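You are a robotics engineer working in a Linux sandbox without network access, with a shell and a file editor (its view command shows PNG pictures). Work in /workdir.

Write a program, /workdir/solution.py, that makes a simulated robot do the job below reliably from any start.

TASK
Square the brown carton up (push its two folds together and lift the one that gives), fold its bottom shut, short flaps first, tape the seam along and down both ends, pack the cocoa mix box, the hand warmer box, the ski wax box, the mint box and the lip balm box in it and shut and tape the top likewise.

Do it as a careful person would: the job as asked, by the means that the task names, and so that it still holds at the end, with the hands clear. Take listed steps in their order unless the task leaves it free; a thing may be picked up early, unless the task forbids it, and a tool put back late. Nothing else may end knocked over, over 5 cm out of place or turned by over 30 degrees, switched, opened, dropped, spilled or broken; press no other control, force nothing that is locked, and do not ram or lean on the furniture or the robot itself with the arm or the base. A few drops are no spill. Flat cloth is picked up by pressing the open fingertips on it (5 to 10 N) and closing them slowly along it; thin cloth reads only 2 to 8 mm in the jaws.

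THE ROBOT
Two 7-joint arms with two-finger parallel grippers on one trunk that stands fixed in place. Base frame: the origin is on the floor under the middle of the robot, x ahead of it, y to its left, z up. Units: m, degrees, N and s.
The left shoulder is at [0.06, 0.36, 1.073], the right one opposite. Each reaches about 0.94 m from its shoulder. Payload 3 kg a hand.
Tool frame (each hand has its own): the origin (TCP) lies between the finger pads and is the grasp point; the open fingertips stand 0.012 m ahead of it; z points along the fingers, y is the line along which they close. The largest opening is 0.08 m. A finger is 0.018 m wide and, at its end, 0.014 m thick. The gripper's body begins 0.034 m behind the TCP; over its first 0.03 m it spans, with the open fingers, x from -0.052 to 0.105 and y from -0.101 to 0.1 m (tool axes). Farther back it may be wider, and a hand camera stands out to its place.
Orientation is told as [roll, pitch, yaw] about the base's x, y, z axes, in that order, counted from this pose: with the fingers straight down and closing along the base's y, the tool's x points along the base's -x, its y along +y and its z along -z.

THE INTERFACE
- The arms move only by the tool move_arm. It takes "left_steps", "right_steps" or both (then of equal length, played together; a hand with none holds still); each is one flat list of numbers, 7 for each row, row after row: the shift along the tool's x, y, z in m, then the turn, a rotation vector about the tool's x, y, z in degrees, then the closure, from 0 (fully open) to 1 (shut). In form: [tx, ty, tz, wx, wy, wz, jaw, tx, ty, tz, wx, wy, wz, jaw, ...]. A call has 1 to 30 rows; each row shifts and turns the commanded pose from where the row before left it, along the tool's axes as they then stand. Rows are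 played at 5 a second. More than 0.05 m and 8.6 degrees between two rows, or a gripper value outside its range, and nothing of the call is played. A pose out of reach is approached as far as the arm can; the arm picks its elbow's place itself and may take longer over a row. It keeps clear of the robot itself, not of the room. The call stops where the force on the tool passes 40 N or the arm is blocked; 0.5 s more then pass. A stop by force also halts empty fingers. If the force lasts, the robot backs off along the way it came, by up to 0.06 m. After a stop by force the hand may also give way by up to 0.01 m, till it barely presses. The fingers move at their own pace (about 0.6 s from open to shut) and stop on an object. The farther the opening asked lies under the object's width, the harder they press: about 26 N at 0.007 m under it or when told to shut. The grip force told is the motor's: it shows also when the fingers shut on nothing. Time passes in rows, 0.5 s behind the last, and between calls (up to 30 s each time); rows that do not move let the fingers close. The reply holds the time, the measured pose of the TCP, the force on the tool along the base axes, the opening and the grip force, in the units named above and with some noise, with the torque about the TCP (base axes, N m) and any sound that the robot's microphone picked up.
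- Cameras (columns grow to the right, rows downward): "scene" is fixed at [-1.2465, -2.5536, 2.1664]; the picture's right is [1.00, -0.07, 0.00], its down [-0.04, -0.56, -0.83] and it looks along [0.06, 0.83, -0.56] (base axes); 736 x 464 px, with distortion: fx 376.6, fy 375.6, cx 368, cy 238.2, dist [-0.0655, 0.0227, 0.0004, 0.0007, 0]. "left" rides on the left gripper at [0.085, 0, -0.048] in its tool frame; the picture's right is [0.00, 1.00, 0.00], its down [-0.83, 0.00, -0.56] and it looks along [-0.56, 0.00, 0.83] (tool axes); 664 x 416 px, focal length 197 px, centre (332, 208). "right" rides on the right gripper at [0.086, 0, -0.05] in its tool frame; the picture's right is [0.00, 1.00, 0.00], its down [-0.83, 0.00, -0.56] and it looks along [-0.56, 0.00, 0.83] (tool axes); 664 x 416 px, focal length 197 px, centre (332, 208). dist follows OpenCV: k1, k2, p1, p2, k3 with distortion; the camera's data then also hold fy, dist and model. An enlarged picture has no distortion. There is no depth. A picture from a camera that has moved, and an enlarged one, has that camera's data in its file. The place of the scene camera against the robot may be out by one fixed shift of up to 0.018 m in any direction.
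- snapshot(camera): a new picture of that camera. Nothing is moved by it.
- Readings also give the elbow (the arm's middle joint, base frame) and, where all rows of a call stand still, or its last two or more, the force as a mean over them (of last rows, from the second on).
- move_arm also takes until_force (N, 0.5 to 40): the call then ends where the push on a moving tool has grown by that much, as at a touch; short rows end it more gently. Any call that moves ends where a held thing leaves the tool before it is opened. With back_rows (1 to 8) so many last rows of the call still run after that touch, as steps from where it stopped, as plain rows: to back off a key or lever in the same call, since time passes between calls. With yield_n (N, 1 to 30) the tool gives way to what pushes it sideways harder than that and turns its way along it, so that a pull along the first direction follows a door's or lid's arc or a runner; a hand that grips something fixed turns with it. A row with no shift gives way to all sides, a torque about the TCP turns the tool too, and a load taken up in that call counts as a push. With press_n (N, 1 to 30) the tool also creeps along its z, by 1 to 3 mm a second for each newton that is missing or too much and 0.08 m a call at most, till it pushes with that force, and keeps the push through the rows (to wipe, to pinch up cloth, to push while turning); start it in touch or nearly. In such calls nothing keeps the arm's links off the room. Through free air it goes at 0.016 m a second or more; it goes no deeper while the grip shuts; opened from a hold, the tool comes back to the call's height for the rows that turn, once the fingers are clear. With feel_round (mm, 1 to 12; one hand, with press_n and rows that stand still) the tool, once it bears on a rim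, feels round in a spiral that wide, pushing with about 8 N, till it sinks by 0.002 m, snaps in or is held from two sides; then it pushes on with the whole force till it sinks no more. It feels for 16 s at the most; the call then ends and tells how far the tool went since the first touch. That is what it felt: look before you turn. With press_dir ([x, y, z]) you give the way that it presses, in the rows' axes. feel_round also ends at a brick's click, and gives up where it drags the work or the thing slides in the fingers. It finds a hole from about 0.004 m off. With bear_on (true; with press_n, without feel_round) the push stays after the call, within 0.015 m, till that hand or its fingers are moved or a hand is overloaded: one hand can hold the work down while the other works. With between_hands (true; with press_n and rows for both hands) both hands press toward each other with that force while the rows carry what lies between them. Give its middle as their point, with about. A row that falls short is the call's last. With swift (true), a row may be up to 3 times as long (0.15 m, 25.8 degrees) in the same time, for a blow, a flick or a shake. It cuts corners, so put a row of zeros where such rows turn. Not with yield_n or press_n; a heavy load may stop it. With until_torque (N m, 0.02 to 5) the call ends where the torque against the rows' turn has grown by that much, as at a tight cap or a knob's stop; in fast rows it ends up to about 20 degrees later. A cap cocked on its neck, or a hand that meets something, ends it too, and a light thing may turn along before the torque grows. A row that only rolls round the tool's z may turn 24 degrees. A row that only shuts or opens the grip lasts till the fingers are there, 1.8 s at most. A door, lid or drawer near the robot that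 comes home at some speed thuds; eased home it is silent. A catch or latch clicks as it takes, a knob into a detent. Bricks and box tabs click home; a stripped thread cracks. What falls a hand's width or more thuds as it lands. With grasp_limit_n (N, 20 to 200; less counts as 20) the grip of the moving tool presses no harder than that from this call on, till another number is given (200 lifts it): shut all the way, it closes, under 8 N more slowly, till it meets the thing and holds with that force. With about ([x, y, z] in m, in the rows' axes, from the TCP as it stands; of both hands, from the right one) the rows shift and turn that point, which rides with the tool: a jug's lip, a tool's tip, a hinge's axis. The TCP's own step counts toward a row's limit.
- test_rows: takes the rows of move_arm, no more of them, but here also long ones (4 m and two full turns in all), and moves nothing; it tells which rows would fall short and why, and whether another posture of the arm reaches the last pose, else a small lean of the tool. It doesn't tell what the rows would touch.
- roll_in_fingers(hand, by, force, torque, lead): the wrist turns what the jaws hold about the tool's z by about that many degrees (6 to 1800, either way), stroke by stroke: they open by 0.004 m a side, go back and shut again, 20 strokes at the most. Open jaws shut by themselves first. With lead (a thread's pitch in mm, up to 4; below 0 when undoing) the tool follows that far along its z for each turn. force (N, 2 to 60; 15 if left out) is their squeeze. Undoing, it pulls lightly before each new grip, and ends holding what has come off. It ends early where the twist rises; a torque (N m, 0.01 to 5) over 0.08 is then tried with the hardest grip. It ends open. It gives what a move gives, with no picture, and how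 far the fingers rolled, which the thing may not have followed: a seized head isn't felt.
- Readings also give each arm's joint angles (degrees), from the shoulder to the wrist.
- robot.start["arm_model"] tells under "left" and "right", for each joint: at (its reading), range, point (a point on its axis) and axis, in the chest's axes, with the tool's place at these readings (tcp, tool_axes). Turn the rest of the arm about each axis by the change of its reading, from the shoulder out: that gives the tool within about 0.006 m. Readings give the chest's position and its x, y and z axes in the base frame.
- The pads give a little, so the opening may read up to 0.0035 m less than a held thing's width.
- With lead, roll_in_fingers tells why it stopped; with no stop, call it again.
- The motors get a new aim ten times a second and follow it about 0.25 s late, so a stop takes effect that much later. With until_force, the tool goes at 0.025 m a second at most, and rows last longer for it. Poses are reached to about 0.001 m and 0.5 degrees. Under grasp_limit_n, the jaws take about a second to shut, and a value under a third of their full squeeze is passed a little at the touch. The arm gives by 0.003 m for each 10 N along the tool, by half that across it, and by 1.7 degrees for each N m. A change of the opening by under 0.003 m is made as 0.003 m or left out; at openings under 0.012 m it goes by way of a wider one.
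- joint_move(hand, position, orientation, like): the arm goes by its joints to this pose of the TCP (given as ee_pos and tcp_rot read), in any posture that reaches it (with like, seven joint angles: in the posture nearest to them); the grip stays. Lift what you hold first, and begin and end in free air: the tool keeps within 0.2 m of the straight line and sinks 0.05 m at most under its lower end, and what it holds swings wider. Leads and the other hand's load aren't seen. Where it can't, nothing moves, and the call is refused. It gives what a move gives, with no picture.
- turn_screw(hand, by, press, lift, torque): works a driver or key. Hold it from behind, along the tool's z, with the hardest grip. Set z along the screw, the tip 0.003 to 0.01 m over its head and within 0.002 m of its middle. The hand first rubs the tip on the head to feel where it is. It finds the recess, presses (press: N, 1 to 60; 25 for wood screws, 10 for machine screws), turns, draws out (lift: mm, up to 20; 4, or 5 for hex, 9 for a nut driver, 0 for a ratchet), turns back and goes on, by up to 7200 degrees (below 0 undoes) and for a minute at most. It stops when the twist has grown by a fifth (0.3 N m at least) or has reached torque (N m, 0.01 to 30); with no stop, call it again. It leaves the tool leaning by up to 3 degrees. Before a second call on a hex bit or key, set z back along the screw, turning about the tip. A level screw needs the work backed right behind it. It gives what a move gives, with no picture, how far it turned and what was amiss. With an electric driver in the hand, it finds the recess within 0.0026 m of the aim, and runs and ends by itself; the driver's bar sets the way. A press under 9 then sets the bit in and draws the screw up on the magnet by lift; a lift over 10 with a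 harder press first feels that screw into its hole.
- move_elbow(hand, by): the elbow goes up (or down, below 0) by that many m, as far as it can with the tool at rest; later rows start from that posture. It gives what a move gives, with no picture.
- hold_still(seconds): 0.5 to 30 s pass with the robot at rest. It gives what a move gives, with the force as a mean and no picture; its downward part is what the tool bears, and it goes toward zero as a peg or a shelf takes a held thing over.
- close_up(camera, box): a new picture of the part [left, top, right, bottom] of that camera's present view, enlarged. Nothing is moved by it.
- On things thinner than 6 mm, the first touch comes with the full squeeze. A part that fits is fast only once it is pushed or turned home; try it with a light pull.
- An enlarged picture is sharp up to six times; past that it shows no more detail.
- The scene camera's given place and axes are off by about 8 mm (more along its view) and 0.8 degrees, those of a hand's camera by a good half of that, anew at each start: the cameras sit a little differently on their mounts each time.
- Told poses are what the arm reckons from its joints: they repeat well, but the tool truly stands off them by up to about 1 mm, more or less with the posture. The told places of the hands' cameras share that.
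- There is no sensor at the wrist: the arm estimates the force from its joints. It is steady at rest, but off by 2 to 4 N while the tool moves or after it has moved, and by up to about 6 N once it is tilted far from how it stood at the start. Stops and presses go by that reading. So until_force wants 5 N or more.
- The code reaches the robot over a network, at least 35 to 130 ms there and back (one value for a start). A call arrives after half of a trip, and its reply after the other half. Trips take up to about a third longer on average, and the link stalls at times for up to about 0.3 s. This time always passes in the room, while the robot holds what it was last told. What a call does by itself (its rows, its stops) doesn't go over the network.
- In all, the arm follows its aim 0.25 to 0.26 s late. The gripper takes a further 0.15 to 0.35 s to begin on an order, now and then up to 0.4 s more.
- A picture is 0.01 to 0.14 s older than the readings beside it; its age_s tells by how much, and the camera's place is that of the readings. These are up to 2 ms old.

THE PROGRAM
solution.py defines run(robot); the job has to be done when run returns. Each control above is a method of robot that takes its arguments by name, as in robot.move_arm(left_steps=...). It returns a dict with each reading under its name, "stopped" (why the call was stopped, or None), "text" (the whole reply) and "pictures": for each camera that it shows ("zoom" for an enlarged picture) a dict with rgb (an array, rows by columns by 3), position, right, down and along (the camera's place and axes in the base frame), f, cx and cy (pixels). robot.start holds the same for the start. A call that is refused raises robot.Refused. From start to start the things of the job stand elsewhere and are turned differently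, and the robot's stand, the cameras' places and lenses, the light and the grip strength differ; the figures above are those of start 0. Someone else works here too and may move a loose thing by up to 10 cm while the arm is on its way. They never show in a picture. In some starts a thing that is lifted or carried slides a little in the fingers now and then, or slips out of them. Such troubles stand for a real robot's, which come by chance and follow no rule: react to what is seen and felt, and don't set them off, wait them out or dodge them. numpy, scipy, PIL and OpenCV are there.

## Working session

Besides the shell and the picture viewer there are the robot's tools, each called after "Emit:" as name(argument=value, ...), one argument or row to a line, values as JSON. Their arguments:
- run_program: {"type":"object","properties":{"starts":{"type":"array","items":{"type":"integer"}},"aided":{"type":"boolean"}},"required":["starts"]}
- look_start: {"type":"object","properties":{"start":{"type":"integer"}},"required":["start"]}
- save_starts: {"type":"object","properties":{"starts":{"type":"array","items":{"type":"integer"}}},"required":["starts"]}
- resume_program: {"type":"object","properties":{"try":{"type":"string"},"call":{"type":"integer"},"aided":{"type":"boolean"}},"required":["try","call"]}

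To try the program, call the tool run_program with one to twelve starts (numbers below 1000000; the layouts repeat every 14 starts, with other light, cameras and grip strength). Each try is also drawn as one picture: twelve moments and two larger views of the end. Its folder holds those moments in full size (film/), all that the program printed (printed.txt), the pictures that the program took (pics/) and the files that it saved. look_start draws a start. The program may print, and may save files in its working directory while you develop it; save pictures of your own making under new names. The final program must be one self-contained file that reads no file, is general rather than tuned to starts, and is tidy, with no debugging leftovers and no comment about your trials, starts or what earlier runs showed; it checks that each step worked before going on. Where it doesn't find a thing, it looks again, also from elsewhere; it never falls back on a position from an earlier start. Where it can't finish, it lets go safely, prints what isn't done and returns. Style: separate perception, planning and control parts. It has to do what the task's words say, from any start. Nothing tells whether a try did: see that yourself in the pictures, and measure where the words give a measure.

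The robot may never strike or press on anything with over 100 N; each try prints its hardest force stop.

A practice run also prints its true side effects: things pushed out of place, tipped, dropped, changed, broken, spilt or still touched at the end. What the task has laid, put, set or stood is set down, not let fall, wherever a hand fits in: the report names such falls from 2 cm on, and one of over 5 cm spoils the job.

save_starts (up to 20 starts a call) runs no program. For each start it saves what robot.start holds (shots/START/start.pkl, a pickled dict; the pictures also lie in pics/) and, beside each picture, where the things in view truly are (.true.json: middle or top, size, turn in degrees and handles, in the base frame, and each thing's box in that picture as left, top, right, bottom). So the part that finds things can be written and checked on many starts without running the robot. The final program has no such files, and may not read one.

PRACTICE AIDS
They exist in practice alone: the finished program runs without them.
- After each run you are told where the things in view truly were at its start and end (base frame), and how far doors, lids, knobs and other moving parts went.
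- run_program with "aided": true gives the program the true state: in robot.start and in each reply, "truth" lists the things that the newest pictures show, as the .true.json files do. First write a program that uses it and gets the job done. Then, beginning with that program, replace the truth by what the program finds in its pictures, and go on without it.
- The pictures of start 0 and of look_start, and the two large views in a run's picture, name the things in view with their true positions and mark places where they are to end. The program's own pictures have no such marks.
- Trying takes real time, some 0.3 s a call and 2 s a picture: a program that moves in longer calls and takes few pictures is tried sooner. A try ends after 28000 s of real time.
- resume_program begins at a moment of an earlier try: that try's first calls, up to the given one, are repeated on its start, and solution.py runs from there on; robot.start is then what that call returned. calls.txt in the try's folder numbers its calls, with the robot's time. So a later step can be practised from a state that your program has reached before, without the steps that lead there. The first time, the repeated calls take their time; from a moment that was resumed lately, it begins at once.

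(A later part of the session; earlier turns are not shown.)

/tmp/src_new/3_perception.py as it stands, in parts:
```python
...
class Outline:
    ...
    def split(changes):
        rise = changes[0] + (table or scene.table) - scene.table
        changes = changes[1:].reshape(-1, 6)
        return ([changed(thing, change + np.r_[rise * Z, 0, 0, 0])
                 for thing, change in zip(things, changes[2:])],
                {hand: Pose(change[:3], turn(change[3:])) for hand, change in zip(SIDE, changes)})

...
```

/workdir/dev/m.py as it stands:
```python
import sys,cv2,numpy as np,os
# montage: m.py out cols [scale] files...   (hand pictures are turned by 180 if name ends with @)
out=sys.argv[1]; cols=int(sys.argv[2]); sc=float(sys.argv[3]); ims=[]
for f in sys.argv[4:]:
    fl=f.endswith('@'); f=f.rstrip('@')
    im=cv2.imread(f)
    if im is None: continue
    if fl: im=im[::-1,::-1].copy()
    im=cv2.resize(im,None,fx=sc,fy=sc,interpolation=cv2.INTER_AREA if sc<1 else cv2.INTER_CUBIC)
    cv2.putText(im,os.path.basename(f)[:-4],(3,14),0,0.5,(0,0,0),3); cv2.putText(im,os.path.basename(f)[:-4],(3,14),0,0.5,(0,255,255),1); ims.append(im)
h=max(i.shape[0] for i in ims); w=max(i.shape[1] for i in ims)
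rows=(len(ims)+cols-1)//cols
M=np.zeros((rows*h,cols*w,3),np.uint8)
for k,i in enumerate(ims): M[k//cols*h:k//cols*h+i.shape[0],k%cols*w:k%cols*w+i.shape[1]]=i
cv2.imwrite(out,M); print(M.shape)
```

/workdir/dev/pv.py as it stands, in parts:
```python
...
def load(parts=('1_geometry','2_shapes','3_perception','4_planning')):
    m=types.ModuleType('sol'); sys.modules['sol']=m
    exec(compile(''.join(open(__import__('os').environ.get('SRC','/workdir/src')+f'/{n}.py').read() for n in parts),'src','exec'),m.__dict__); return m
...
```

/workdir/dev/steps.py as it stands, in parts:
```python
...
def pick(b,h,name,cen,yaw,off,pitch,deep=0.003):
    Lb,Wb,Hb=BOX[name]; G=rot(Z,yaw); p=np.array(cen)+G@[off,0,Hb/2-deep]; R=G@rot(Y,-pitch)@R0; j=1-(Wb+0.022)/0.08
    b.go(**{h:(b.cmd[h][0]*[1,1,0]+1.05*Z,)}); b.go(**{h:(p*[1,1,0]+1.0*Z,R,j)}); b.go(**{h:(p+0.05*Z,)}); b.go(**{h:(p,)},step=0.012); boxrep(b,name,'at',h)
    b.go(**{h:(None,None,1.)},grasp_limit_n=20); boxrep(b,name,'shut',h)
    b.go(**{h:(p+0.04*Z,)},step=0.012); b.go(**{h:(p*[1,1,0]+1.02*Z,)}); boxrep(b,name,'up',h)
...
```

```bash
cd /workdir; cat src/6_job.py | sed -n 1,420p
```

```text
# ======================================================================================
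# The job
# ======================================================================================

TRIES = 5


class Job:
    """The steps of the work. Each looks first, acts, and checks what came of it."""

    def __init__(self, robot):
        self.arms = Arms(robot)
        self.eyes = Eyes(robot, self.arms)
        self.scene = None
        self.surveyed = False
        self.held = None  # a hand, and the thing that it holds with its pose in the tool frame
        self.held_gap = None
        self.gun_home = None  # where the tape gun was taken from, until it is back
        self.strip_laid = False  # by the sound of it, until the tape has been looked at

    def steps(self):
        def shutting(end):
            return [(f"fold the short {end} flaps", self.fold_short),
                    (f"fold the long {end} flaps", self.fold_long),
                    (f"tape the {end}", self.tape),
                    (f"put the tape gun back from the {end}", self.return_gun)]

        return [("find the things", self.survey),
                ("make room for the carton", self.make_room),
                ("square the carton up", self.square),
                ("stand the carton bottom up", lambda: self.turn_over("standing")),
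                ("spread the long bottom flaps", self.spread),
                *shutting("bottom"),
                ("tip the carton on its end", lambda: self.turn_over("lying")),
                ("stand the carton upright", lambda: self.turn_over("standing")),
                ("make room for packing", self.make_room),
                ("spread the long top flaps", self.spread),
                *[(f"pack the {name}", lambda name=name: self.pack(name)) for name in GOODS],
                *shutting("top")]

    # ---- Getting about ----

    def travel(self, goals, step=0.036):
        for hand in goals:
            self.arms.resync(hand)
        load = self.held[1] if self.held and self.held[0] in goals else None
        twists = {hand: self.arms.twist(hand) for hand in goals}
        self.arms.move(transit(self.scene, self.arms.aim, twists, goals, load), step, 8)

    def park(self, *hands):
        goals = {hand: parked(hand, self.scene.table) for hand in hands}
        if any(self.arms.aim[hand].apart(goal)[0] > 0.01 for hand, goal in goals.items()):
            self.travel(goals)

    def unwind(self):
        holding = self.held[0] if self.held else None
        for hand in SIDE:
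            if hand != holding and self.arms.is_wound_up(hand):
                self.park(hand)
                self.arms.unwind(hand)

    def approach(self, plan, update):
        """Brings hands to the start of a plan, and looks from there. Plans anew for as long
        as that shows the work to lie elsewhere. Gives the rest of the paths."""
        def starts_near(aims):
            return all(np.less(aims[hand].apart(path[0]), (0.015, 8)).all()
                       for hand, path in paths.items())

        paths, viewpoints = plan(), []
        for _ in range(5):
            self.travel({hand: path[0] for hand, path in paths.items()})
            if any(map(starts_near, viewpoints)):  # plans that are as good as each other take turns
                return part(paths, 1)
            viewpoints.append(dict(self.arms.aim))
            update(self.eyes.look(*paths))
            paths = plan()
            if starts_near(self.arms.aim):
                self.arms.move(part(paths, 0, 1))
                return part(paths, 1)
        raise Trouble("the work does not stay where it is seen")

    def approach_carton(self, plan):
        """The plan is for the carton as seen last. If it is not there, it is looked for."""
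        is_sure = False

        def paths():
            paths = plan(self.scene.carton)
            self.park(*(hand for hand in SIDE if hand not in paths))
            return paths

        def update(views):
            nonlocal is_sure
            if self.held:
                self.see_held(views)
            if not (is_sure or is_there(self.past_held(views), self.scene)):
                before = self.scene.carton
                is_sure = is_same_place(self.see_carton(), before)

        return self.approach(paths, update)

    # ---- Holding ----

    def take_hold(self, hand, thing, width, force):
        """Shuts the jaws on a thing, checks their gap, and lifts it."""
        self.held, self.held_gap = (hand, thing), width
        self.arms.grip(hand, 0.0, grasp_limit_n=force)
        if not self.is_holding():
            self.let_go(min(width + 2 * PICK_PLAY, FULL_GAP), 0.06)
            raise Trouble(f"the {thing.name} is not in the fingers")
        self.arms.move({hand: [self.arms.aim[hand] + 0.05 * Z]}, 0.012)

    def is_holding(self):
        self.arms.wait(0.5)
        return -0.006 < self.arms.pose(self.held[0]).gap - self.held_gap < 0.009

    def let_go(self, gap, rise):
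        hand = self.held[0]
        self.arms.grip(hand, gap)
        self.held = None
        self.arms.move({hand: [self.arms.aim[hand] + rise * Z]}, 0.015)

    # ---- Looking ----

    def survey(self):
        """Finds the things, the table's height and the true places of the hands' cameras."""
        arms = self.arms
        height = max(SHOULDER[2], *(arms.pose(hand).p[2] for hand in SIDE))
        arms.move({hand: [arms.aim[hand] + (height - arms.aim[hand].p[2]) * Z,
                          Pose((0.6, WORK_PLACE[1] + 0.24 * side, SHOULDER[2]), tool(), FULL_GAP)]
                   for hand, side in SIDE.items()}, 0.036, 8)
        self.scene, self.eyes.mounts = Scene(USUAL_TABLE), {hand: Pose() for hand in SIDE}
        views = self.eyes.look(*SIDE)
        carton = self.search("carton", lambda views: find_flat_carton(views, USUAL_TABLE), views)
        self.scene = Scene(carton.pose.p[2], carton)
        for yaw in (-25, 50, 120):
            above = {hand: Pose((0, 0.16 * side, 0.26), tool(-side * yaw, 10), FULL_GAP)
                     for hand, side in SIDE.items()}
            self.travel({hand: carton.pose @ pose for hand, pose in above.items()})
            views += self.eyes.look(*SIDE)
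        self.scene, self.eyes.mounts = calibrated(views, self.scene)
        self.see_gun(views)
        for name in GOODS:
            self.see_box(name, views)
        self.scene, self.eyes.mounts = calibrated(views, self.scene, self.feel_table())
        with suppress(Trouble):  # the job can be done without it
            self.scene.leaflet = self.search(
                Leaflet.name, lambda views: find_leaflet(views, self.scene.table), views)
        self.surveyed = True

    def feel_table(self):
        """The table's height, by a light touch at a free spot near the carton."""
        scene = self.scene
        spots = [Pose((x, y, scene.table + TIP), tool(), 0.0)
                 for x in np.arange(0.58, 0.8, 0.04) for y in np.arange(-0.44, 0.37, 0.04)]
        blocks = scene.blocks()
        spot = max(spots, key=lambda pose: clearance(hand_points(pose), blocks))
        hand = hand_for(spot.p)
        self.travel({hand: spot + 0.05 * Z})
        self.arms.move({hand: [spot + 0.015 * Z]})
        if not self.arms.move({hand: [spot + -0.02 * Z]}, 0.0012, until_force=6):
            raise Trouble("the table is not felt where it is seen")
        table = self.arms.pose(hand).p[2] - TIP - 0.0005
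        self.arms.move({hand: [spot + 0.05 * Z]}, 0.02)
        return table

    def search(self, name, find, views=()):
        """What a finder makes of these views, or else of views from ever other places."""
        found = find(views) if views else None
        views = []
        for goals in lookouts(self.scene):
            if found:
                break
            if self.held:
                goals[self.held[0]] = goals[self.held[0]].with_gap(None)
            self.travel(goals)
            views += self.past_held(self.eyes.look(*SIDE))
            found = find(views)
        if not found:
            raise Trouble(f"the {name} is not seen")
        return found

    def expect(self, carton):
        """What the carton is about to become. Until it is seen again, it may also be as it was."""
        self.scene.instead.append(self.scene.carton)
        self.scene.carton = carton

    def see_carton(self, bends=()):
        scene = self.scene
        scene.carton = self.search("carton", lambda views: find_carton(views, scene, bends))
        scene.instead = []
        return scene.carton

    def see_box(self, name, views):
        scene = self.scene
        scene.loose[name] = self.search(name, lambda views: find_box(views, name, scene), views)
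        inside = Box(name, scene.carton.pose.inverse() @ scene.loose[name].pose)
        if scene.carton.is_open() and is_inside(inside):
            scene.packed[name] = inside
            del scene.loose[name]

    def see_boxes(self, views, without=None):
        for name in [name for name in self.scene.loose if name != without]:
            with suppress(Trouble):  # it may lie under the gun, and is looked for again in its turn
                self.see_box(name, views)

    def see_gun(self, views):
        self.scene.gun = self.search("tape gun", lambda views: find_gun(views, self.scene), views)

    def see_all(self, bends=()):
        self.see_carton(bends)
        self.park(*SIDE)
        views = self.eyes.look(*SIDE)
        self.see_gun(views)
        self.see_boxes(views)

    def past_held(self, views):
        """New views, knowing that a held thing hides part of them."""
        if self.held is None:
            return views
        hand, thing = self.held
        blocks = [block.placed(self.arms.pose(hand)) for block in thing.blocks()]
        return [view.behind(blocks) for view in views]

    def see_held(self, views):
        """Measures how the held thing sits in the fingers."""
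        hand, thing = self.held
        pose = self.arms.pose(hand)
        seen = find_held(views, replace(thing, pose=pose @ thing.pose), pose)
        if seen is None:
            raise Trouble(f"the {thing.name} is not seen in the hand")
        self.held = hand, replace(seen, pose=pose.inverse() @ seen.pose)

    # ---- Boxes on the table ----

    def make_room(self):
        """Moves the boxes that are in the way, or could not be grasped later, to better places."""
        scene, set_aside = self.scene, []
        for _ in range(12):
            room, home = needed_room(scene), self.gun_home and Gun(self.gun_home)
            futures = {name: packing_scene(scene, name, home or scene.gun) for name in GOODS}

            def is_clear(box, margin=0.012):
                return clearance(room, box.blocks()) > margin

            def is_good(box, margin=0.012):
                return (is_clear(box, margin)
                        and not (home and clearance(skin(box), home.blocks()) < margin - 0.01)
                        and grasp_to_pack(futures[box.name], box, usual_grips()[box.name], margin))

            boxes = sorted(scene.loose.values(), key=lambda box: -box.pose.p[0])
            in_the_way = [box.name for box in boxes if not is_clear(box, 0.005)]
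            awkward = [box.name for box in boxes if not is_good(box, 0.005)]
            if any(self.shift(name, is_good) for name in awkward if name not in set_aside):
                continue
            moved = next((name for name in in_the_way if self.shift(name, is_clear)), None)
            if moved is None:
                break
            set_aside.append(moved)
        if in_the_way:
            raise Trouble(f"the {in_the_way[0]} is in the way")

    def shift(self, name, is_good):
        """Brings a box one move nearer to lying flat at a good place, if there is a way."""
        scene, box = self.scene, self.scene.loose[name]
        if toppling(scene, box):
            hand, way = self.approach_box(name, lambda box: toppling(scene, box))
            self.push_over(hand, way)
            self.see_box(name, self.eyes.look(hand))
        elif grasp_to_move(scene, box, is_good):
            self.take_box(name, lambda box: grasp_to_move(scene, box, is_good))
            self.lay_box_down(is_good)
        elif drawing_out(scene, box, is_good):
            hand, way = self.approach_box(name, lambda box: drawing_out(scene, box, is_good))
            self.drag(hand, *way, force=8)
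            scene.loose[name] = Box(name, scene.loose[name].pose + (way[1].p - way[0].p))
            self.see_box(name, self.eyes.look(hand))
        else:
            return False
        return True

    def approach_box(self, name, plan):
        """Brings the nearer hand over the first pose of the plan for a box. Gives both."""
        plans = []

        def paths():
            box = self.scene.loose[name]
            plans.append((hand_for(box.pose.p), plan(box)))
            hand, result = plans[-1]
            if result is None:
                raise Trouble(f"the {name} cannot be handled where it lies")
            self.park(*(other for other in SIDE if other != hand))
            return {hand: [result[0] + 0.07 * Z]}

        self.approach(paths, lambda views: self.see_box(name, views))
        return plans[-1]

    def push_over(self, hand, way):
        self.arms.descend({hand: way[:1]})
        self.arms.move({hand: way[1:]}, 0.005)
        self.arms.move({hand: [way[-1] + 0.1 * Z]}, 0.02)

    def drag(self, hand, start, end, force):
        arms = self.arms
        if not arms.move({hand: [start + 0.008 * Z]}, 0.01, until_force=8):
            arms.move({hand: [start + -0.003 * Z]}, 0.0012, until_force=6)
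        down = dict(press_n=force, press_dir=(-Z @ start.R).tolist())
        arms.move({hand: [arms.aim[hand]] * 6}, **down)
        is_borne = arms.aim[hand].p[2] > start.p[2] - 0.01
        if is_borne:
            arms.move({hand: [arms.aim[hand]] * 4 + [arms.aim[hand] @ start.inverse() @ end]},
                      0.007, 2, **down)
        arms.move({hand: [arms.aim[hand] + 0.09 * Z]}, 0.015)
        if not is_borne:
            raise Trouble("nothing is felt under the fingers")

    def take_box(self, name, plan):
        hand, (grasp, held) = self.approach_box(name, plan)
        self.arms.descend({hand: [grasp]})
        self.scene.loose[name] = Box(name, grasp @ held.pose)
        self.take_hold(hand, held, np.abs(held.pose.R[1]) @ held.size, force=20)
        aside = from_under_flaps(self.scene.carton, self.scene.loose[name])
        if aside.any():
            self.arms.move({hand: [self.arms.aim[hand] + aside]})

    def lay_box_down(self, is_good):
        hand, box = self.held
        old = self.scene.loose[box.name].pose

        def plan():
            release = (laying_down(self.scene, hand, self.held[1], old, is_good)
                       or laying_down(self.scene, hand, self.held[1], old, anywhere))
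            if release is None:
                raise Trouble(f"there is no room for the {box.name}")
            return release

        self.travel({hand: plan().with_gap(0.0) + 0.04 * Z})
        self.see_held(self.eyes.look(hand))
        release = plan()
        if np.greater(release.apart(self.arms.aim[hand]), (0.05, 25)).any():
            self.travel({hand: release.with_gap(0.0) + 0.04 * Z})
        self.arms.move({hand: [release.with_gap(0.0) + 0.04 * Z]})
        self.arms.descend({hand: [release.with_gap(0.0) + 0.001 * Z]})
        self.scene.loose[box.name] = Box(box.name, release @ self.held[1].pose)
        self.let_go(release.gap, 0.08)
        self.see_box(box.name, self.eyes.look(hand))

    # ---- The carton ----

    def bring_in_reach(self):
        for _ in range(3):
            self.make_room()
            moved = place_to_square(self.scene.carton)
            if moved is self.scene.carton:
                return
            self.park(*SIDE)
            (hand, way), = self.approach_carton(lambda carton: sliding(self.scene, moved)).items()
            self.expect(moved)
            self.drag(hand, *way, force=10)
            self.see_all()
        raise Trouble("the carton does not come within reach")

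    def square(self):
        arms = self.arms
        if self.scene.carton.stance == "flat":
            self.bring_in_reach()
            arms.descend(self.approach_carton(lambda carton: part(squaring(carton)[0][0], 0, 2)))
            (together, over, back, leave), squared = squaring(self.scene.carton)
            self.expect(replace(self.scene.carton, skew=70))
            self.expect(squared)
            arms.move(part(together, 2), 0.002)
            arms.move(over, 0.012, 8)
            arms.wait(10)  # card keeps more of a fold that is held for a while
            arms.move(back, 0.012, 8)
            arms.move(leave, 0.012)
        if self.see_carton().stance != "lying" or abs(self.scene.carton.skew) > 25:
            raise Trouble("the carton has not stayed square")

    def carry(self, plan):
        self.make_room()
        self.approach_carton(lambda carton: plan(carton)[0][0][0])
        stages, result = plan(self.scene.carton)
        self.expect(result)
        for paths, step in stages[1:]:
            self.arms.move(paths, step)
        self.see_carton()

    def turn_over(self, stance):
        if self.scene.carton.stance != stance:
            self.carry(turning_over)
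        if self.scene.carton.stance != stance:
            raise Trouble("the carton has not turned over")

    def centre(self):
        """Only at the work place are both ends of the carton within reach. It cannot be
        gripped under a spread flap."""
        for _ in range(2):
            carton = self.scene.carton
            off = carton.pose.apart(work_pose(self.scene.table))
            if np.greater(off, (0.011, 2.5)).any() and carton.flaps[LONG_FLAPS].min() > -45:
                self.carry(centring)

    def spread(self):
        self.centre()
        paths = self.approach_carton(spreading)
        self.expect(self.scene.carton.bent(LONG_FLAPS, SPREAD))
        self.arms.move(part(paths, 0, -1))
        self.arms.wait(10)
        self.arms.move(part(paths, -1), 0.02)
        if not self.see_carton(LONG_FLAPS).is_spread():
            raise Trouble("the long flaps have not stayed spread")

    def fold_short(self):
        paths = self.approach_carton(folding_short)
        self.expect(self.scene.carton.bent(SHORT_FLAPS, 60))
        self.arms.move(part(paths, 0, 1), 0.012)
        self.arms.move(part(paths, 1, -1), 0.006)
        self.arms.wait(12)
        self.arms.move(part(paths, -1), 0.02)
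        if self.see_carton(SHORT_FLAPS).flaps[SHORT_FLAPS].min() < 50:
            raise Trouble("the short flaps have not stayed folded")
```

```bash
cd /workdir; sed -n 420,700p src/6_job.py; fs=""; for d in runs/097_*; do fs="$fs $(ls $d/pics/*_left.png | tail -1)@"; done; python3 dev/m.py v/top.png 3 0.75 $fs
```

```text
            raise Trouble("the short flaps have not stayed folded")

    def fold_long(self):
        """The short flaps are held down until the first long flap lies on them."""
        arms = self.arms
        hold = self.approach_carton(holding_short)
        arms.move(part(hold, 0, 1))
        carton, folds = self.scene.carton, {}
        for hand, number in zip(SIDE, LONG_FLAPS):
            folds.update(folding_long(carton, hand))
            self.travel({hand: folds[hand][0]})
            arms.move({hand: folds[hand][1:-1]})
            self.expect(self.scene.carton.bent([number, *SHORT_FLAPS], (42, 87, 87)))
            if hand == "left":
                arms.move(part(hold, 1), 0.02)
        arms.wait(10)
        arms.move(part(folds, -1), 0.015)
        if self.see_carton(LONG_FLAPS).flaps[LONG_FLAPS].min() < 28:
            raise Trouble("the long flaps have not stayed folded")

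    # ---- Taping ----

    def tape(self):
        if not self.strip_laid:
            self.lay_strip()
        scene, carton = self.scene, self.scene.carton
        for aside in (0, 0.12):
            self.travel({"left": carton_viewpoints(carton)["left"] + -aside * Y})
            views = self.eyes.look("left")
            scene.carton = find_carton(views, replace(scene, instead=[])) or carton
            if is_taped(views[0], scene.carton):
                scene.instead, self.strip_laid = [], False
                return
        self.strip_laid = False
        raise Trouble("the tape is not seen on the seam")

    def lay_strip(self):
        """The left hand holds the flaps shut while the right one draws the gun over them.
        Tape rips as it is laid, and snaps where it ends."""
        arms, scene = self.arms, self.scene
        self.ready_gun()
        self.centre()
        arms.move(self.approach_carton(holding_seam), 0.006)
        self.expect(scene.carton.bent(LONG_FLAPS + SHORT_FLAPS, 90))
        self.travel({"right": carton_viewpoints(scene.carton)["right"] + -0.06 * Y})
        carton = scene.carton = find_carton(self.eyes.look(*SIDE), scene) or scene.carton
        self.take_gun()
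        arms.move(part(holding_seam(carton), -1), 0.004)
        self.travel({"right": self.gun_hand(GUN_READY)})
        far, seam, near = [arms.sounds_of(stroke)
                           for stroke in (self.tape_far_wall, self.tape_seam, self.tape_near_wall)]
        self.strip_laid = (all("rip" in sounds for sounds in (far, seam, near))
                           and "snap" not in far[-1:] + seam + near[:1])
        self.guide(from_near_wall(), 0.025)
        arms.move(part(holding_beside_seam(carton), 5), 0.015)
        if not self.strip_laid:
            raise Trouble("the tape was not heard to go on in one piece")

    def gun_hand(self, key):
        return gun_at(self.scene.carton, *key) @ self.held[1].pose.inverse()

    def guide(self, keys, step):
        self.arms.move({"right": [self.gun_hand(key) for key in keys]}, step, 6)

    def press_roller(self, direction, force, most, sound="rip"):
        """Feels forward until the tape is heard. Gives how far it went."""
        return self.arms.press("right", self.scene.carton.pose.R @ direction, force, most, sound)

    def tape_far_wall(self):
        keys = to_far_wall()
        self.guide(keys[:1], 0.03)
        self.see_held(self.eyes.look("left"))  # the handle blinds the right hand's camera
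        self.guide(keys, 0.012)
        along = keys[-1][0] - self.press_roller(-X, 5.5, 0.026) - 0.002
        for dab in (0, 0.005, 0.006):
            self.guide(up_far_wall(along, dab), 0.013)
            if self.arms.heard.count("rip") > 1:
                return
            self.guide([(along + 0.008, height, FAR_SLOPE) for height in (-0.01, -TAPE_DOWN)], 0.01)
        self.guide(keys[::-1], 0.012)
        raise Trouble("the tape does not go on the far wall")

    def tape_seam(self):
        """Halfway along, the left hand gets out of the gun's way."""
        beside, keys = holding_beside_seam(self.scene.carton), over_far_edge()
        self.guide(keys, 0.005)
        far_half, near_half = along_seam(keys[-1][1] - self.press_roller(-Z, 8, 0.016) - 0.0005)
        self.guide(far_half, 0.006)
        self.arms.move(part(beside, 0, 1), 0.01)
        self.arms.move(part(beside, 1, 4), 0.03, 8)
        self.arms.move(part(beside, 4, 5), 0.005)
        self.guide(near_half, 0.007)

    def tape_near_wall(self):
        along, height, slope = along_seam(0)[1][-1]
        along += self.press_roller(X, 7, 0.016) + 0.0015
        self.guide([(along, height, slope), (along + 0.0015, -TAPE_DOWN, slope)], 0.005)
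        self.guide([(along, -TAPE_DOWN, CUTTING_SLOPE)], 0.012)
        if "snap" not in self.arms.heard:
            self.press_roller(X, 5, 0.02, "snap")

    def ready_gun(self):
        """A gun that has fallen is brought to lie so that it can be taken."""
        scene = self.scene
        for _ in range(7):
            if can_take(scene, scene.gun):
                if self.gun_home:  # boxes may have been shoved into its place
                    self.make_room()
                return
            self.gun_home = self.gun_home or scene.gun.pose
            self.park("left")
            hand = hand_for(scene.gun.bulk().pose.p)
            if toppling(scene, scene.gun):
                self.push_over(hand, self.approach_gun(hand, toppling))
            elif hoisting(scene, scene.gun):
                self.swing_gun_over(*self.approach_gun("right", hoisting))
            else:
                start, end = self.approach_gun(hand, fetching)
                self.drag(hand, start, end, force=14)
                scene.gun = Gun(scene.gun.pose + (end.p - start.p))
            self.see_all()
        raise Trouble("the tape gun does not lie so that it can be taken")

    def approach_gun(self, hand, plan):
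        """Brings a hand over the first pose of the plan for the gun, and gives that plan."""
        def paths():
            poses = plan(self.scene, self.scene.gun)
            if poses is None:
                raise Trouble("the tape gun cannot be handled where it lies")
            return {hand: [poses[0] + 0.08 * Z]}

        self.approach(paths, self.see_gun)
        return plan(self.scene, self.scene.gun)

    def swing_gun_over(self, pinch, hanging):
        arms, scene = self.arms, self.scene
        way = unhoisting(scene, self.gun_home, np.sign(pinch.R[:, 1] @ scene.gun.pose.R[:, 1]))
        arms.move({"right": [pinch]}, 0.01)
        arms.grip("right", 0.0, grasp_limit_n=20)
        try:
            if abs(arms.pose("right").gap - HANDLE.size[1]) > 0.006:
                raise Trouble("the tape gun is not in the fingers")
            arms.move({"right": [hanging]}, 0.015)
            self.travel({"right": way[0]}, step=0.015)
            arms.move({"right": way}, 0.012)
        finally:
            arms.grip("right", pinch.gap)
        arms.move({"right": [arms.aim["right"] + 0.08 * Z]}, 0.015)

    def take_gun(self):
        arms = self.arms
        paths = self.approach(lambda: taking_gun(self.scene.gun), self.see_gun)
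        arms.move(part(paths, 0, 2), 0.012)
        arms.move(part(paths, 2, 3), 0.002)
        arms.move(part(paths, 3), 0.001, until_force=10)
        arms.move({"right": [arms.aim["right"] + 0.0015 * Z]})
        self.gun_home = self.gun_home or self.scene.gun.pose
        sunk = arms.pose("right").p[2] - self.scene.gun.pose.p[2] - GUN_GRIP.p[2]
        self.take_hold("right", Gun((GUN_GRIP + sunk * Z).inverse()), HANDLE.size[1], force=200)

    def return_gun(self):
        if self.gun_home is None:
            return
        arms = self.arms
        if self.held is None:
            self.ready_gun()
            self.take_gun()
        down = self.gun_home @ self.held[1].pose.inverse()
        self.travel({"right": down + 0.05 * Z})
        arms.move({"right": [down + 0.015 * Z]})
        if arms.move({"right": [down]}, 0.002, until_force=8):
            arms.move({"right": [arms.aim["right"] + 0.001 * Z]})
        self.scene.gun = Gun(self.gun_home)
        self.let_go(0.048, 0.08)
        self.see_gun(self.eyes.look("right"))
        if np.greater(self.scene.gun.pose.apart(self.gun_home), (0.025, 12)).any():
            raise Trouble("the tape gun does not lie where it belongs")
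        self.gun_home = None

    # ---- Packing ----

    def pack(self, name):
        if name not in self.scene.packed:
            self.ready_box(name)
        if not self.scene.carton.is_spread():
            self.spread()
        if name not in self.scene.packed:
            self.put_in(name)

    def ready_box(self, name):
        """A box that has fallen or was moved is brought to lie so that it can be packed."""
        scene, grips = self.scene, slot_and_grips(self.scene.packed, name)[1]

        def is_good(box, margin=0.012):
            then = scene if scene.carton.is_spread() else packing_scene(scene, name, scene.gun)
            return grasp_to_pack(then, box, grips, margin)

        for _ in range(7):
            if name in scene.packed or is_good(scene.loose[name], 0.004):
                return
            if not self.shift(name, is_good):
                if not scene.carton.is_spread():
                    break
                self.raise_flaps()
        raise Trouble(f"the {name} cannot be handled where it lies")

    def raise_flaps(self):
        paths = self.approach_carton(raising)
        self.expect(self.scene.carton.bent(LONG_FLAPS, 5))
        self.arms.move(paths)
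        self.see_carton(LONG_FLAPS)

    def put_in(self, name):
        arms, scene = self.arms, self.scene
        slot, grips = slot_and_grips(scene.packed, name)
        self.take_box(name, lambda box: grasp_to_pack(scene, box, grips))
        hand, box = self.held

        def plan(carton):
            release = setting_down(scene.packed, slot, self.held[1])[0]
            if release is None:
                raise Trouble(f"the {name} cannot be lowered into the carton as it is held")
            release = carton.pose @ release.with_gap(0.0)
            return {hand: [release + 0.14 * Z, release + 0.03 * Z, release]}

        paths = self.approach_carton(plan)
        arms.move(part(paths, 0, 1), 0.012)
        arms.move(part(paths, 1), 0.004)
        scene.loose[name] = Box(name, scene.carton.pose @ slot + box.size[2] / 2 * Z)
        self.let_go(box.size[1] + RELEASE_PLAY, 0.13)
        self.see_box(name, self.eyes.look(hand))
        if name not in scene.packed:
            raise Trouble(f"the {name} does not lie well in the carton")

    # ---- After a trouble ----

    def draw_off(self):
        """Takes the hands off the work, and puts down what they hold."""
        arms, scene = self.arms, self.scene
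        scene.missed = arms.missed
        if self.held and not self.is_holding():
            self.held = None
        for hand in ("right", "left"):  # tape that is still on the gun must not lift the carton
            arms.resync(hand)
            for pose, step in zip(rising(hand, arms.aim[hand], scene.table), (0.005, 0.02)):
                with suppress(Trouble):
                    arms.move({hand: [pose]}, step)
            if arms.is_overstretched(hand):
                arms.unwind(hand)
        if self.held and isinstance(self.held[1], Gun):
            self.return_gun()
        elif self.held:
            self.see_boxes(self.past_held(self.eyes.look(*SIDE)), without=self.held[1].name)
            self.lay_box_down(anywhere)

    def recover(self):
        self.draw_off()
        self.see_all(LONG_FLAPS + SHORT_FLAPS)

    def attempt(self, what, step):
        """Tells if a step was done, in at most a few tries."""
        for tries in range(TRIES):
            try:
                if self.surveyed:
                    if tries:
                        self.recover()
                    self.unwind()
                step()
                return True
            except Trouble as trouble:
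                print(f"Trying to {what}: {trouble}.")
        return False

    def give_up(self):
        for _ in range(TRIES if self.scene else 0):
            with suppress(Trouble):
                self.draw_off()
                self.park(*SIDE)
                return


(1248, 1494, 3)
```

View /workdir/v/top.png

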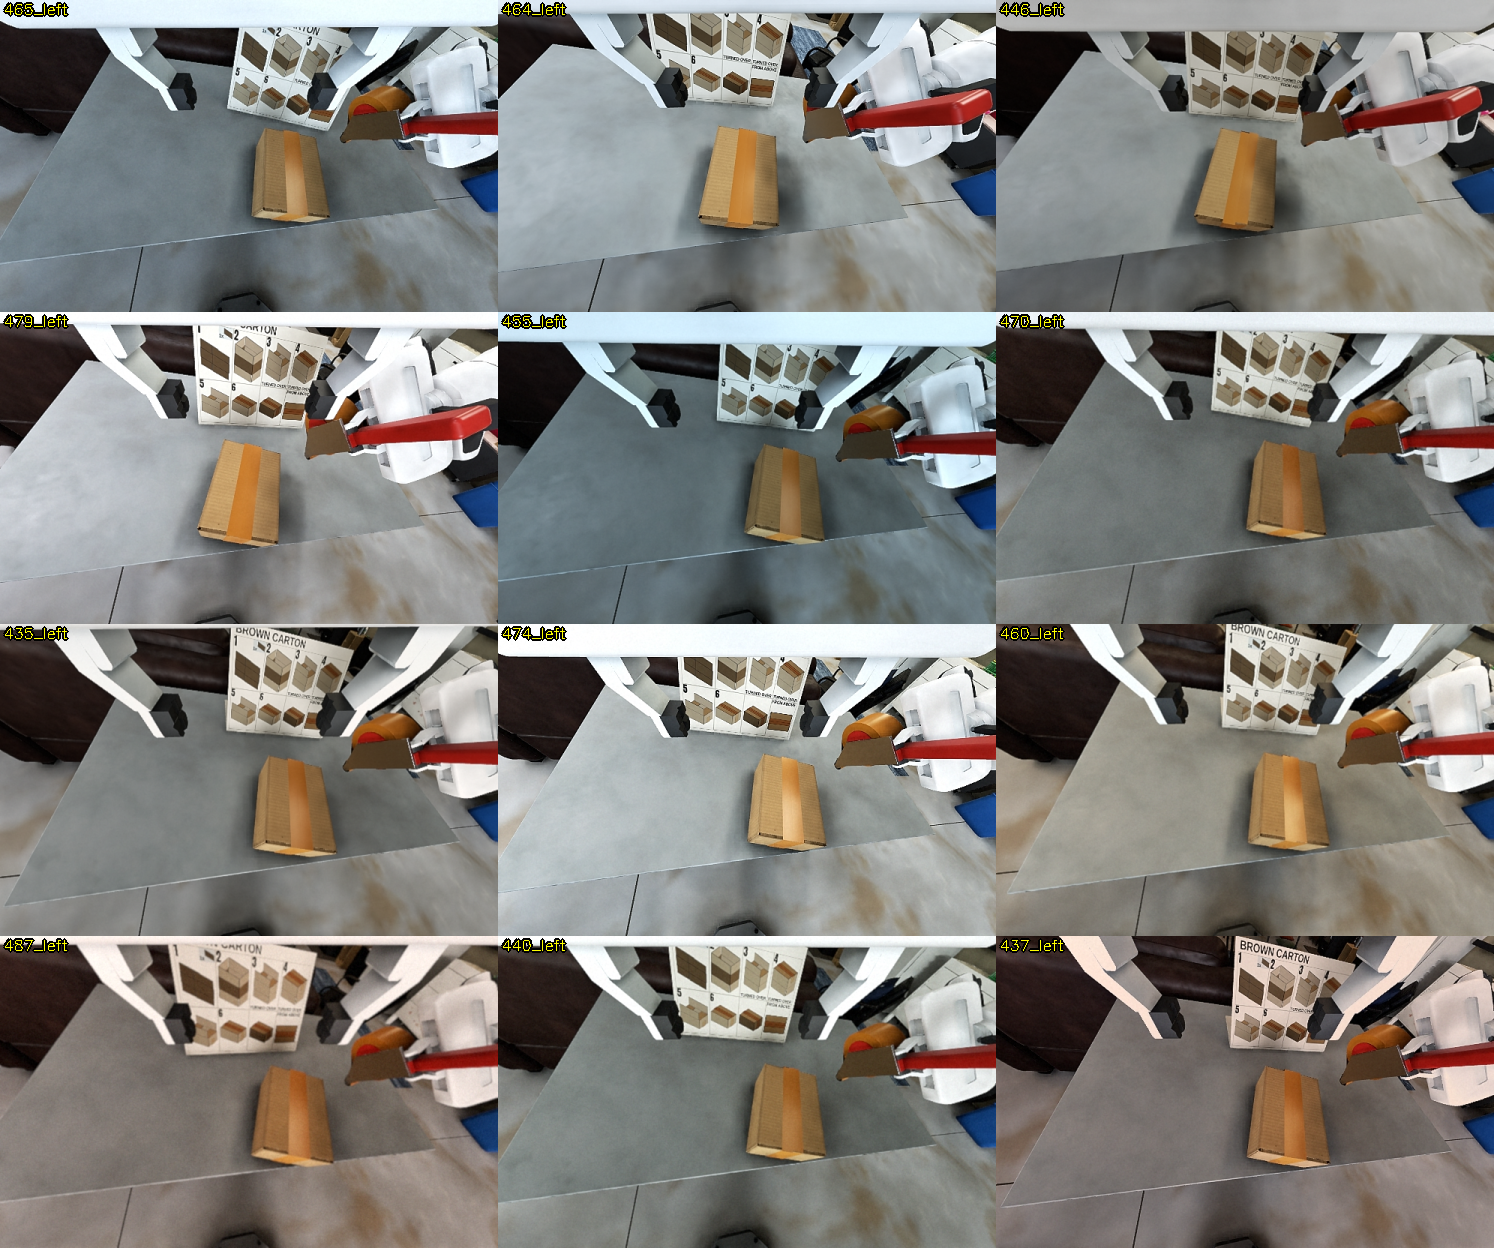

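```bash
cd /workdir; cat > /tmp/pick.py <<'E'
import glob,os,cv2,json,numpy as np,sys
def crop(f,pt,r=0.19):
    c=json.load(open(f[:-4]+'.json')); im=cv2.imread(f)
    d=np.array(pt)-c['position']; z=d@c['along']
    u=c['cx']+c['f']*(d@c['right'])/z; v=c['cy']+c['f']*(d@c['down'])/z; s=c['f']*r/z
    M=np.array([[-s/160,0,u+s],[0,-s/160,v+s]])
    return cv2.warpAffine(im,M,(320,320),flags=cv2.WARP_INVERSE_MAP|cv2.INTER_CUBIC)
A=[];B=[];C=[]
for d in sorted(glob.glob('runs/097_*')):
    fs=sorted(glob.glob(d+'/pics/*.png')); n=[int(os.path.basename(f)[:3]) for f in fs]
    k=[i for i in range(1,len(fs)) if n[i]-n[i-1]>=28][0]
    for L,f,pt in ((A,fs[-17],(0.66,-0.06,0.79)),(B,fs[k],(0.66,-0.06,0.82))):
        im=crop(f,pt); cv2.putText(im,d[-4:]+' '+os.path.basename(f)[:-4],(3,14),0,0.5,(0,255,255),1); L.append(im)
for L,o in ((A,'v/packed.png'),(B,'v/bottom.png')):
    cv2.imwrite(o,np.vstack([np.hstack(L[i:i+4]) for i in (0,4,8)]))
E
python3 /tmp/pick.py
```

```text
(no output)
```

View /workdir/v/packed.png

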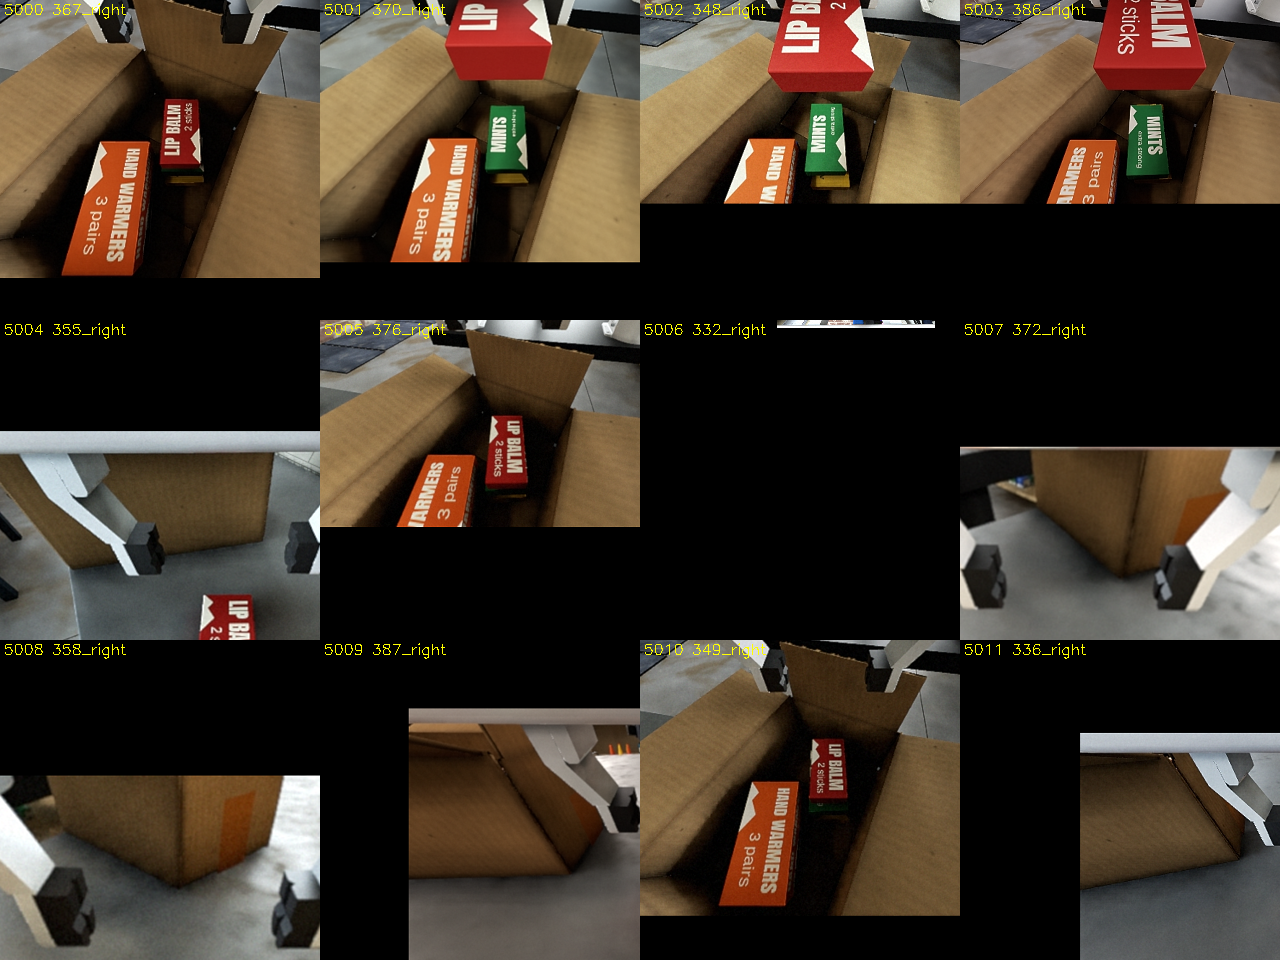

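View /workdir/v/bottom.png

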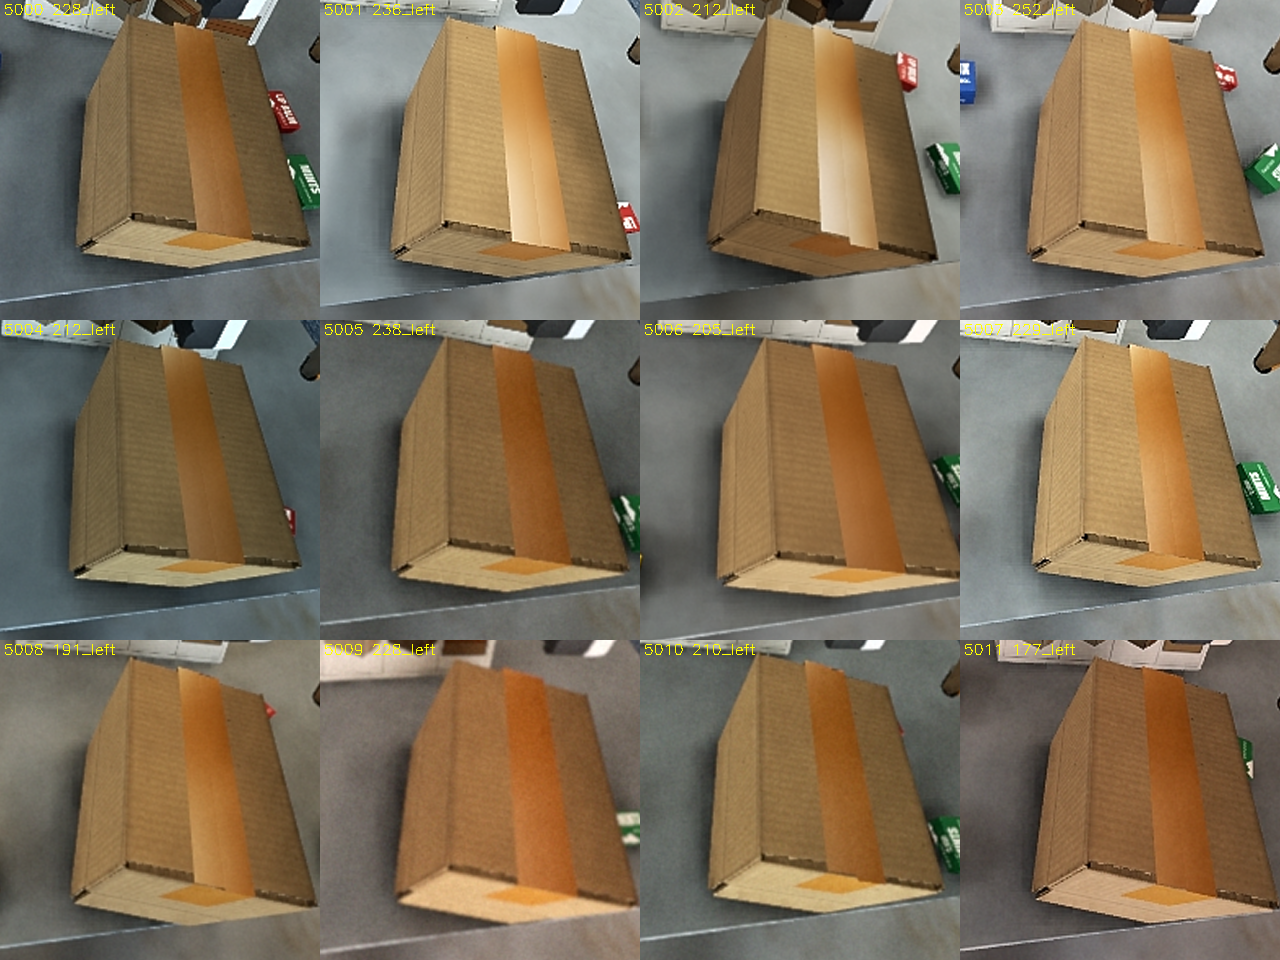

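```bash
cd /workdir; cat > /tmp/pick2.py <<'E'
import glob,os,cv2,json,numpy as np,sys
exec(open('/tmp/pick.py').read().split('A=[]')[0])
A=[];B=[]
for d in sorted(glob.glob('runs/097_*')):
    fs=sorted(glob.glob(d+'/pics/*.png')); r=['right' in os.path.basename(f) for f in fs]
    k=[i for i in range(3,len(fs)-1) if all(r[i-2:i+1]) and not r[i+1]][-1]
    im=crop(fs[k],(0.66,-0.06,0.79),0.14); cv2.putText(im,d[-4:]+' '+os.path.basename(fs[k])[:-4],(3,14),0,0.5,(0,255,255),1); A.append(im)
    im=cv2.imread(d+'/film.png')[660:920,960:1280].copy(); cv2.putText(im,d[-4:],(3,14),0,0.5,(0,255,255),1); B.append(im)
for L,o in ((A,'v/packed.png'),(B,'v/far.png')):
    cv2.imwrite(o,np.vstack([np.hstack(L[i:i+4]) for i in (0,4,8)]))
E
python3 /tmp/pick2.py;  fs=""; for d in runs/097_*; do fs="$fs $(ls $d/pics/*_right.png | tail -1)"; done; python3 dev/m.py v/last.png 3 0.7 $fs
```

```text
(1164, 1395, 3)
```

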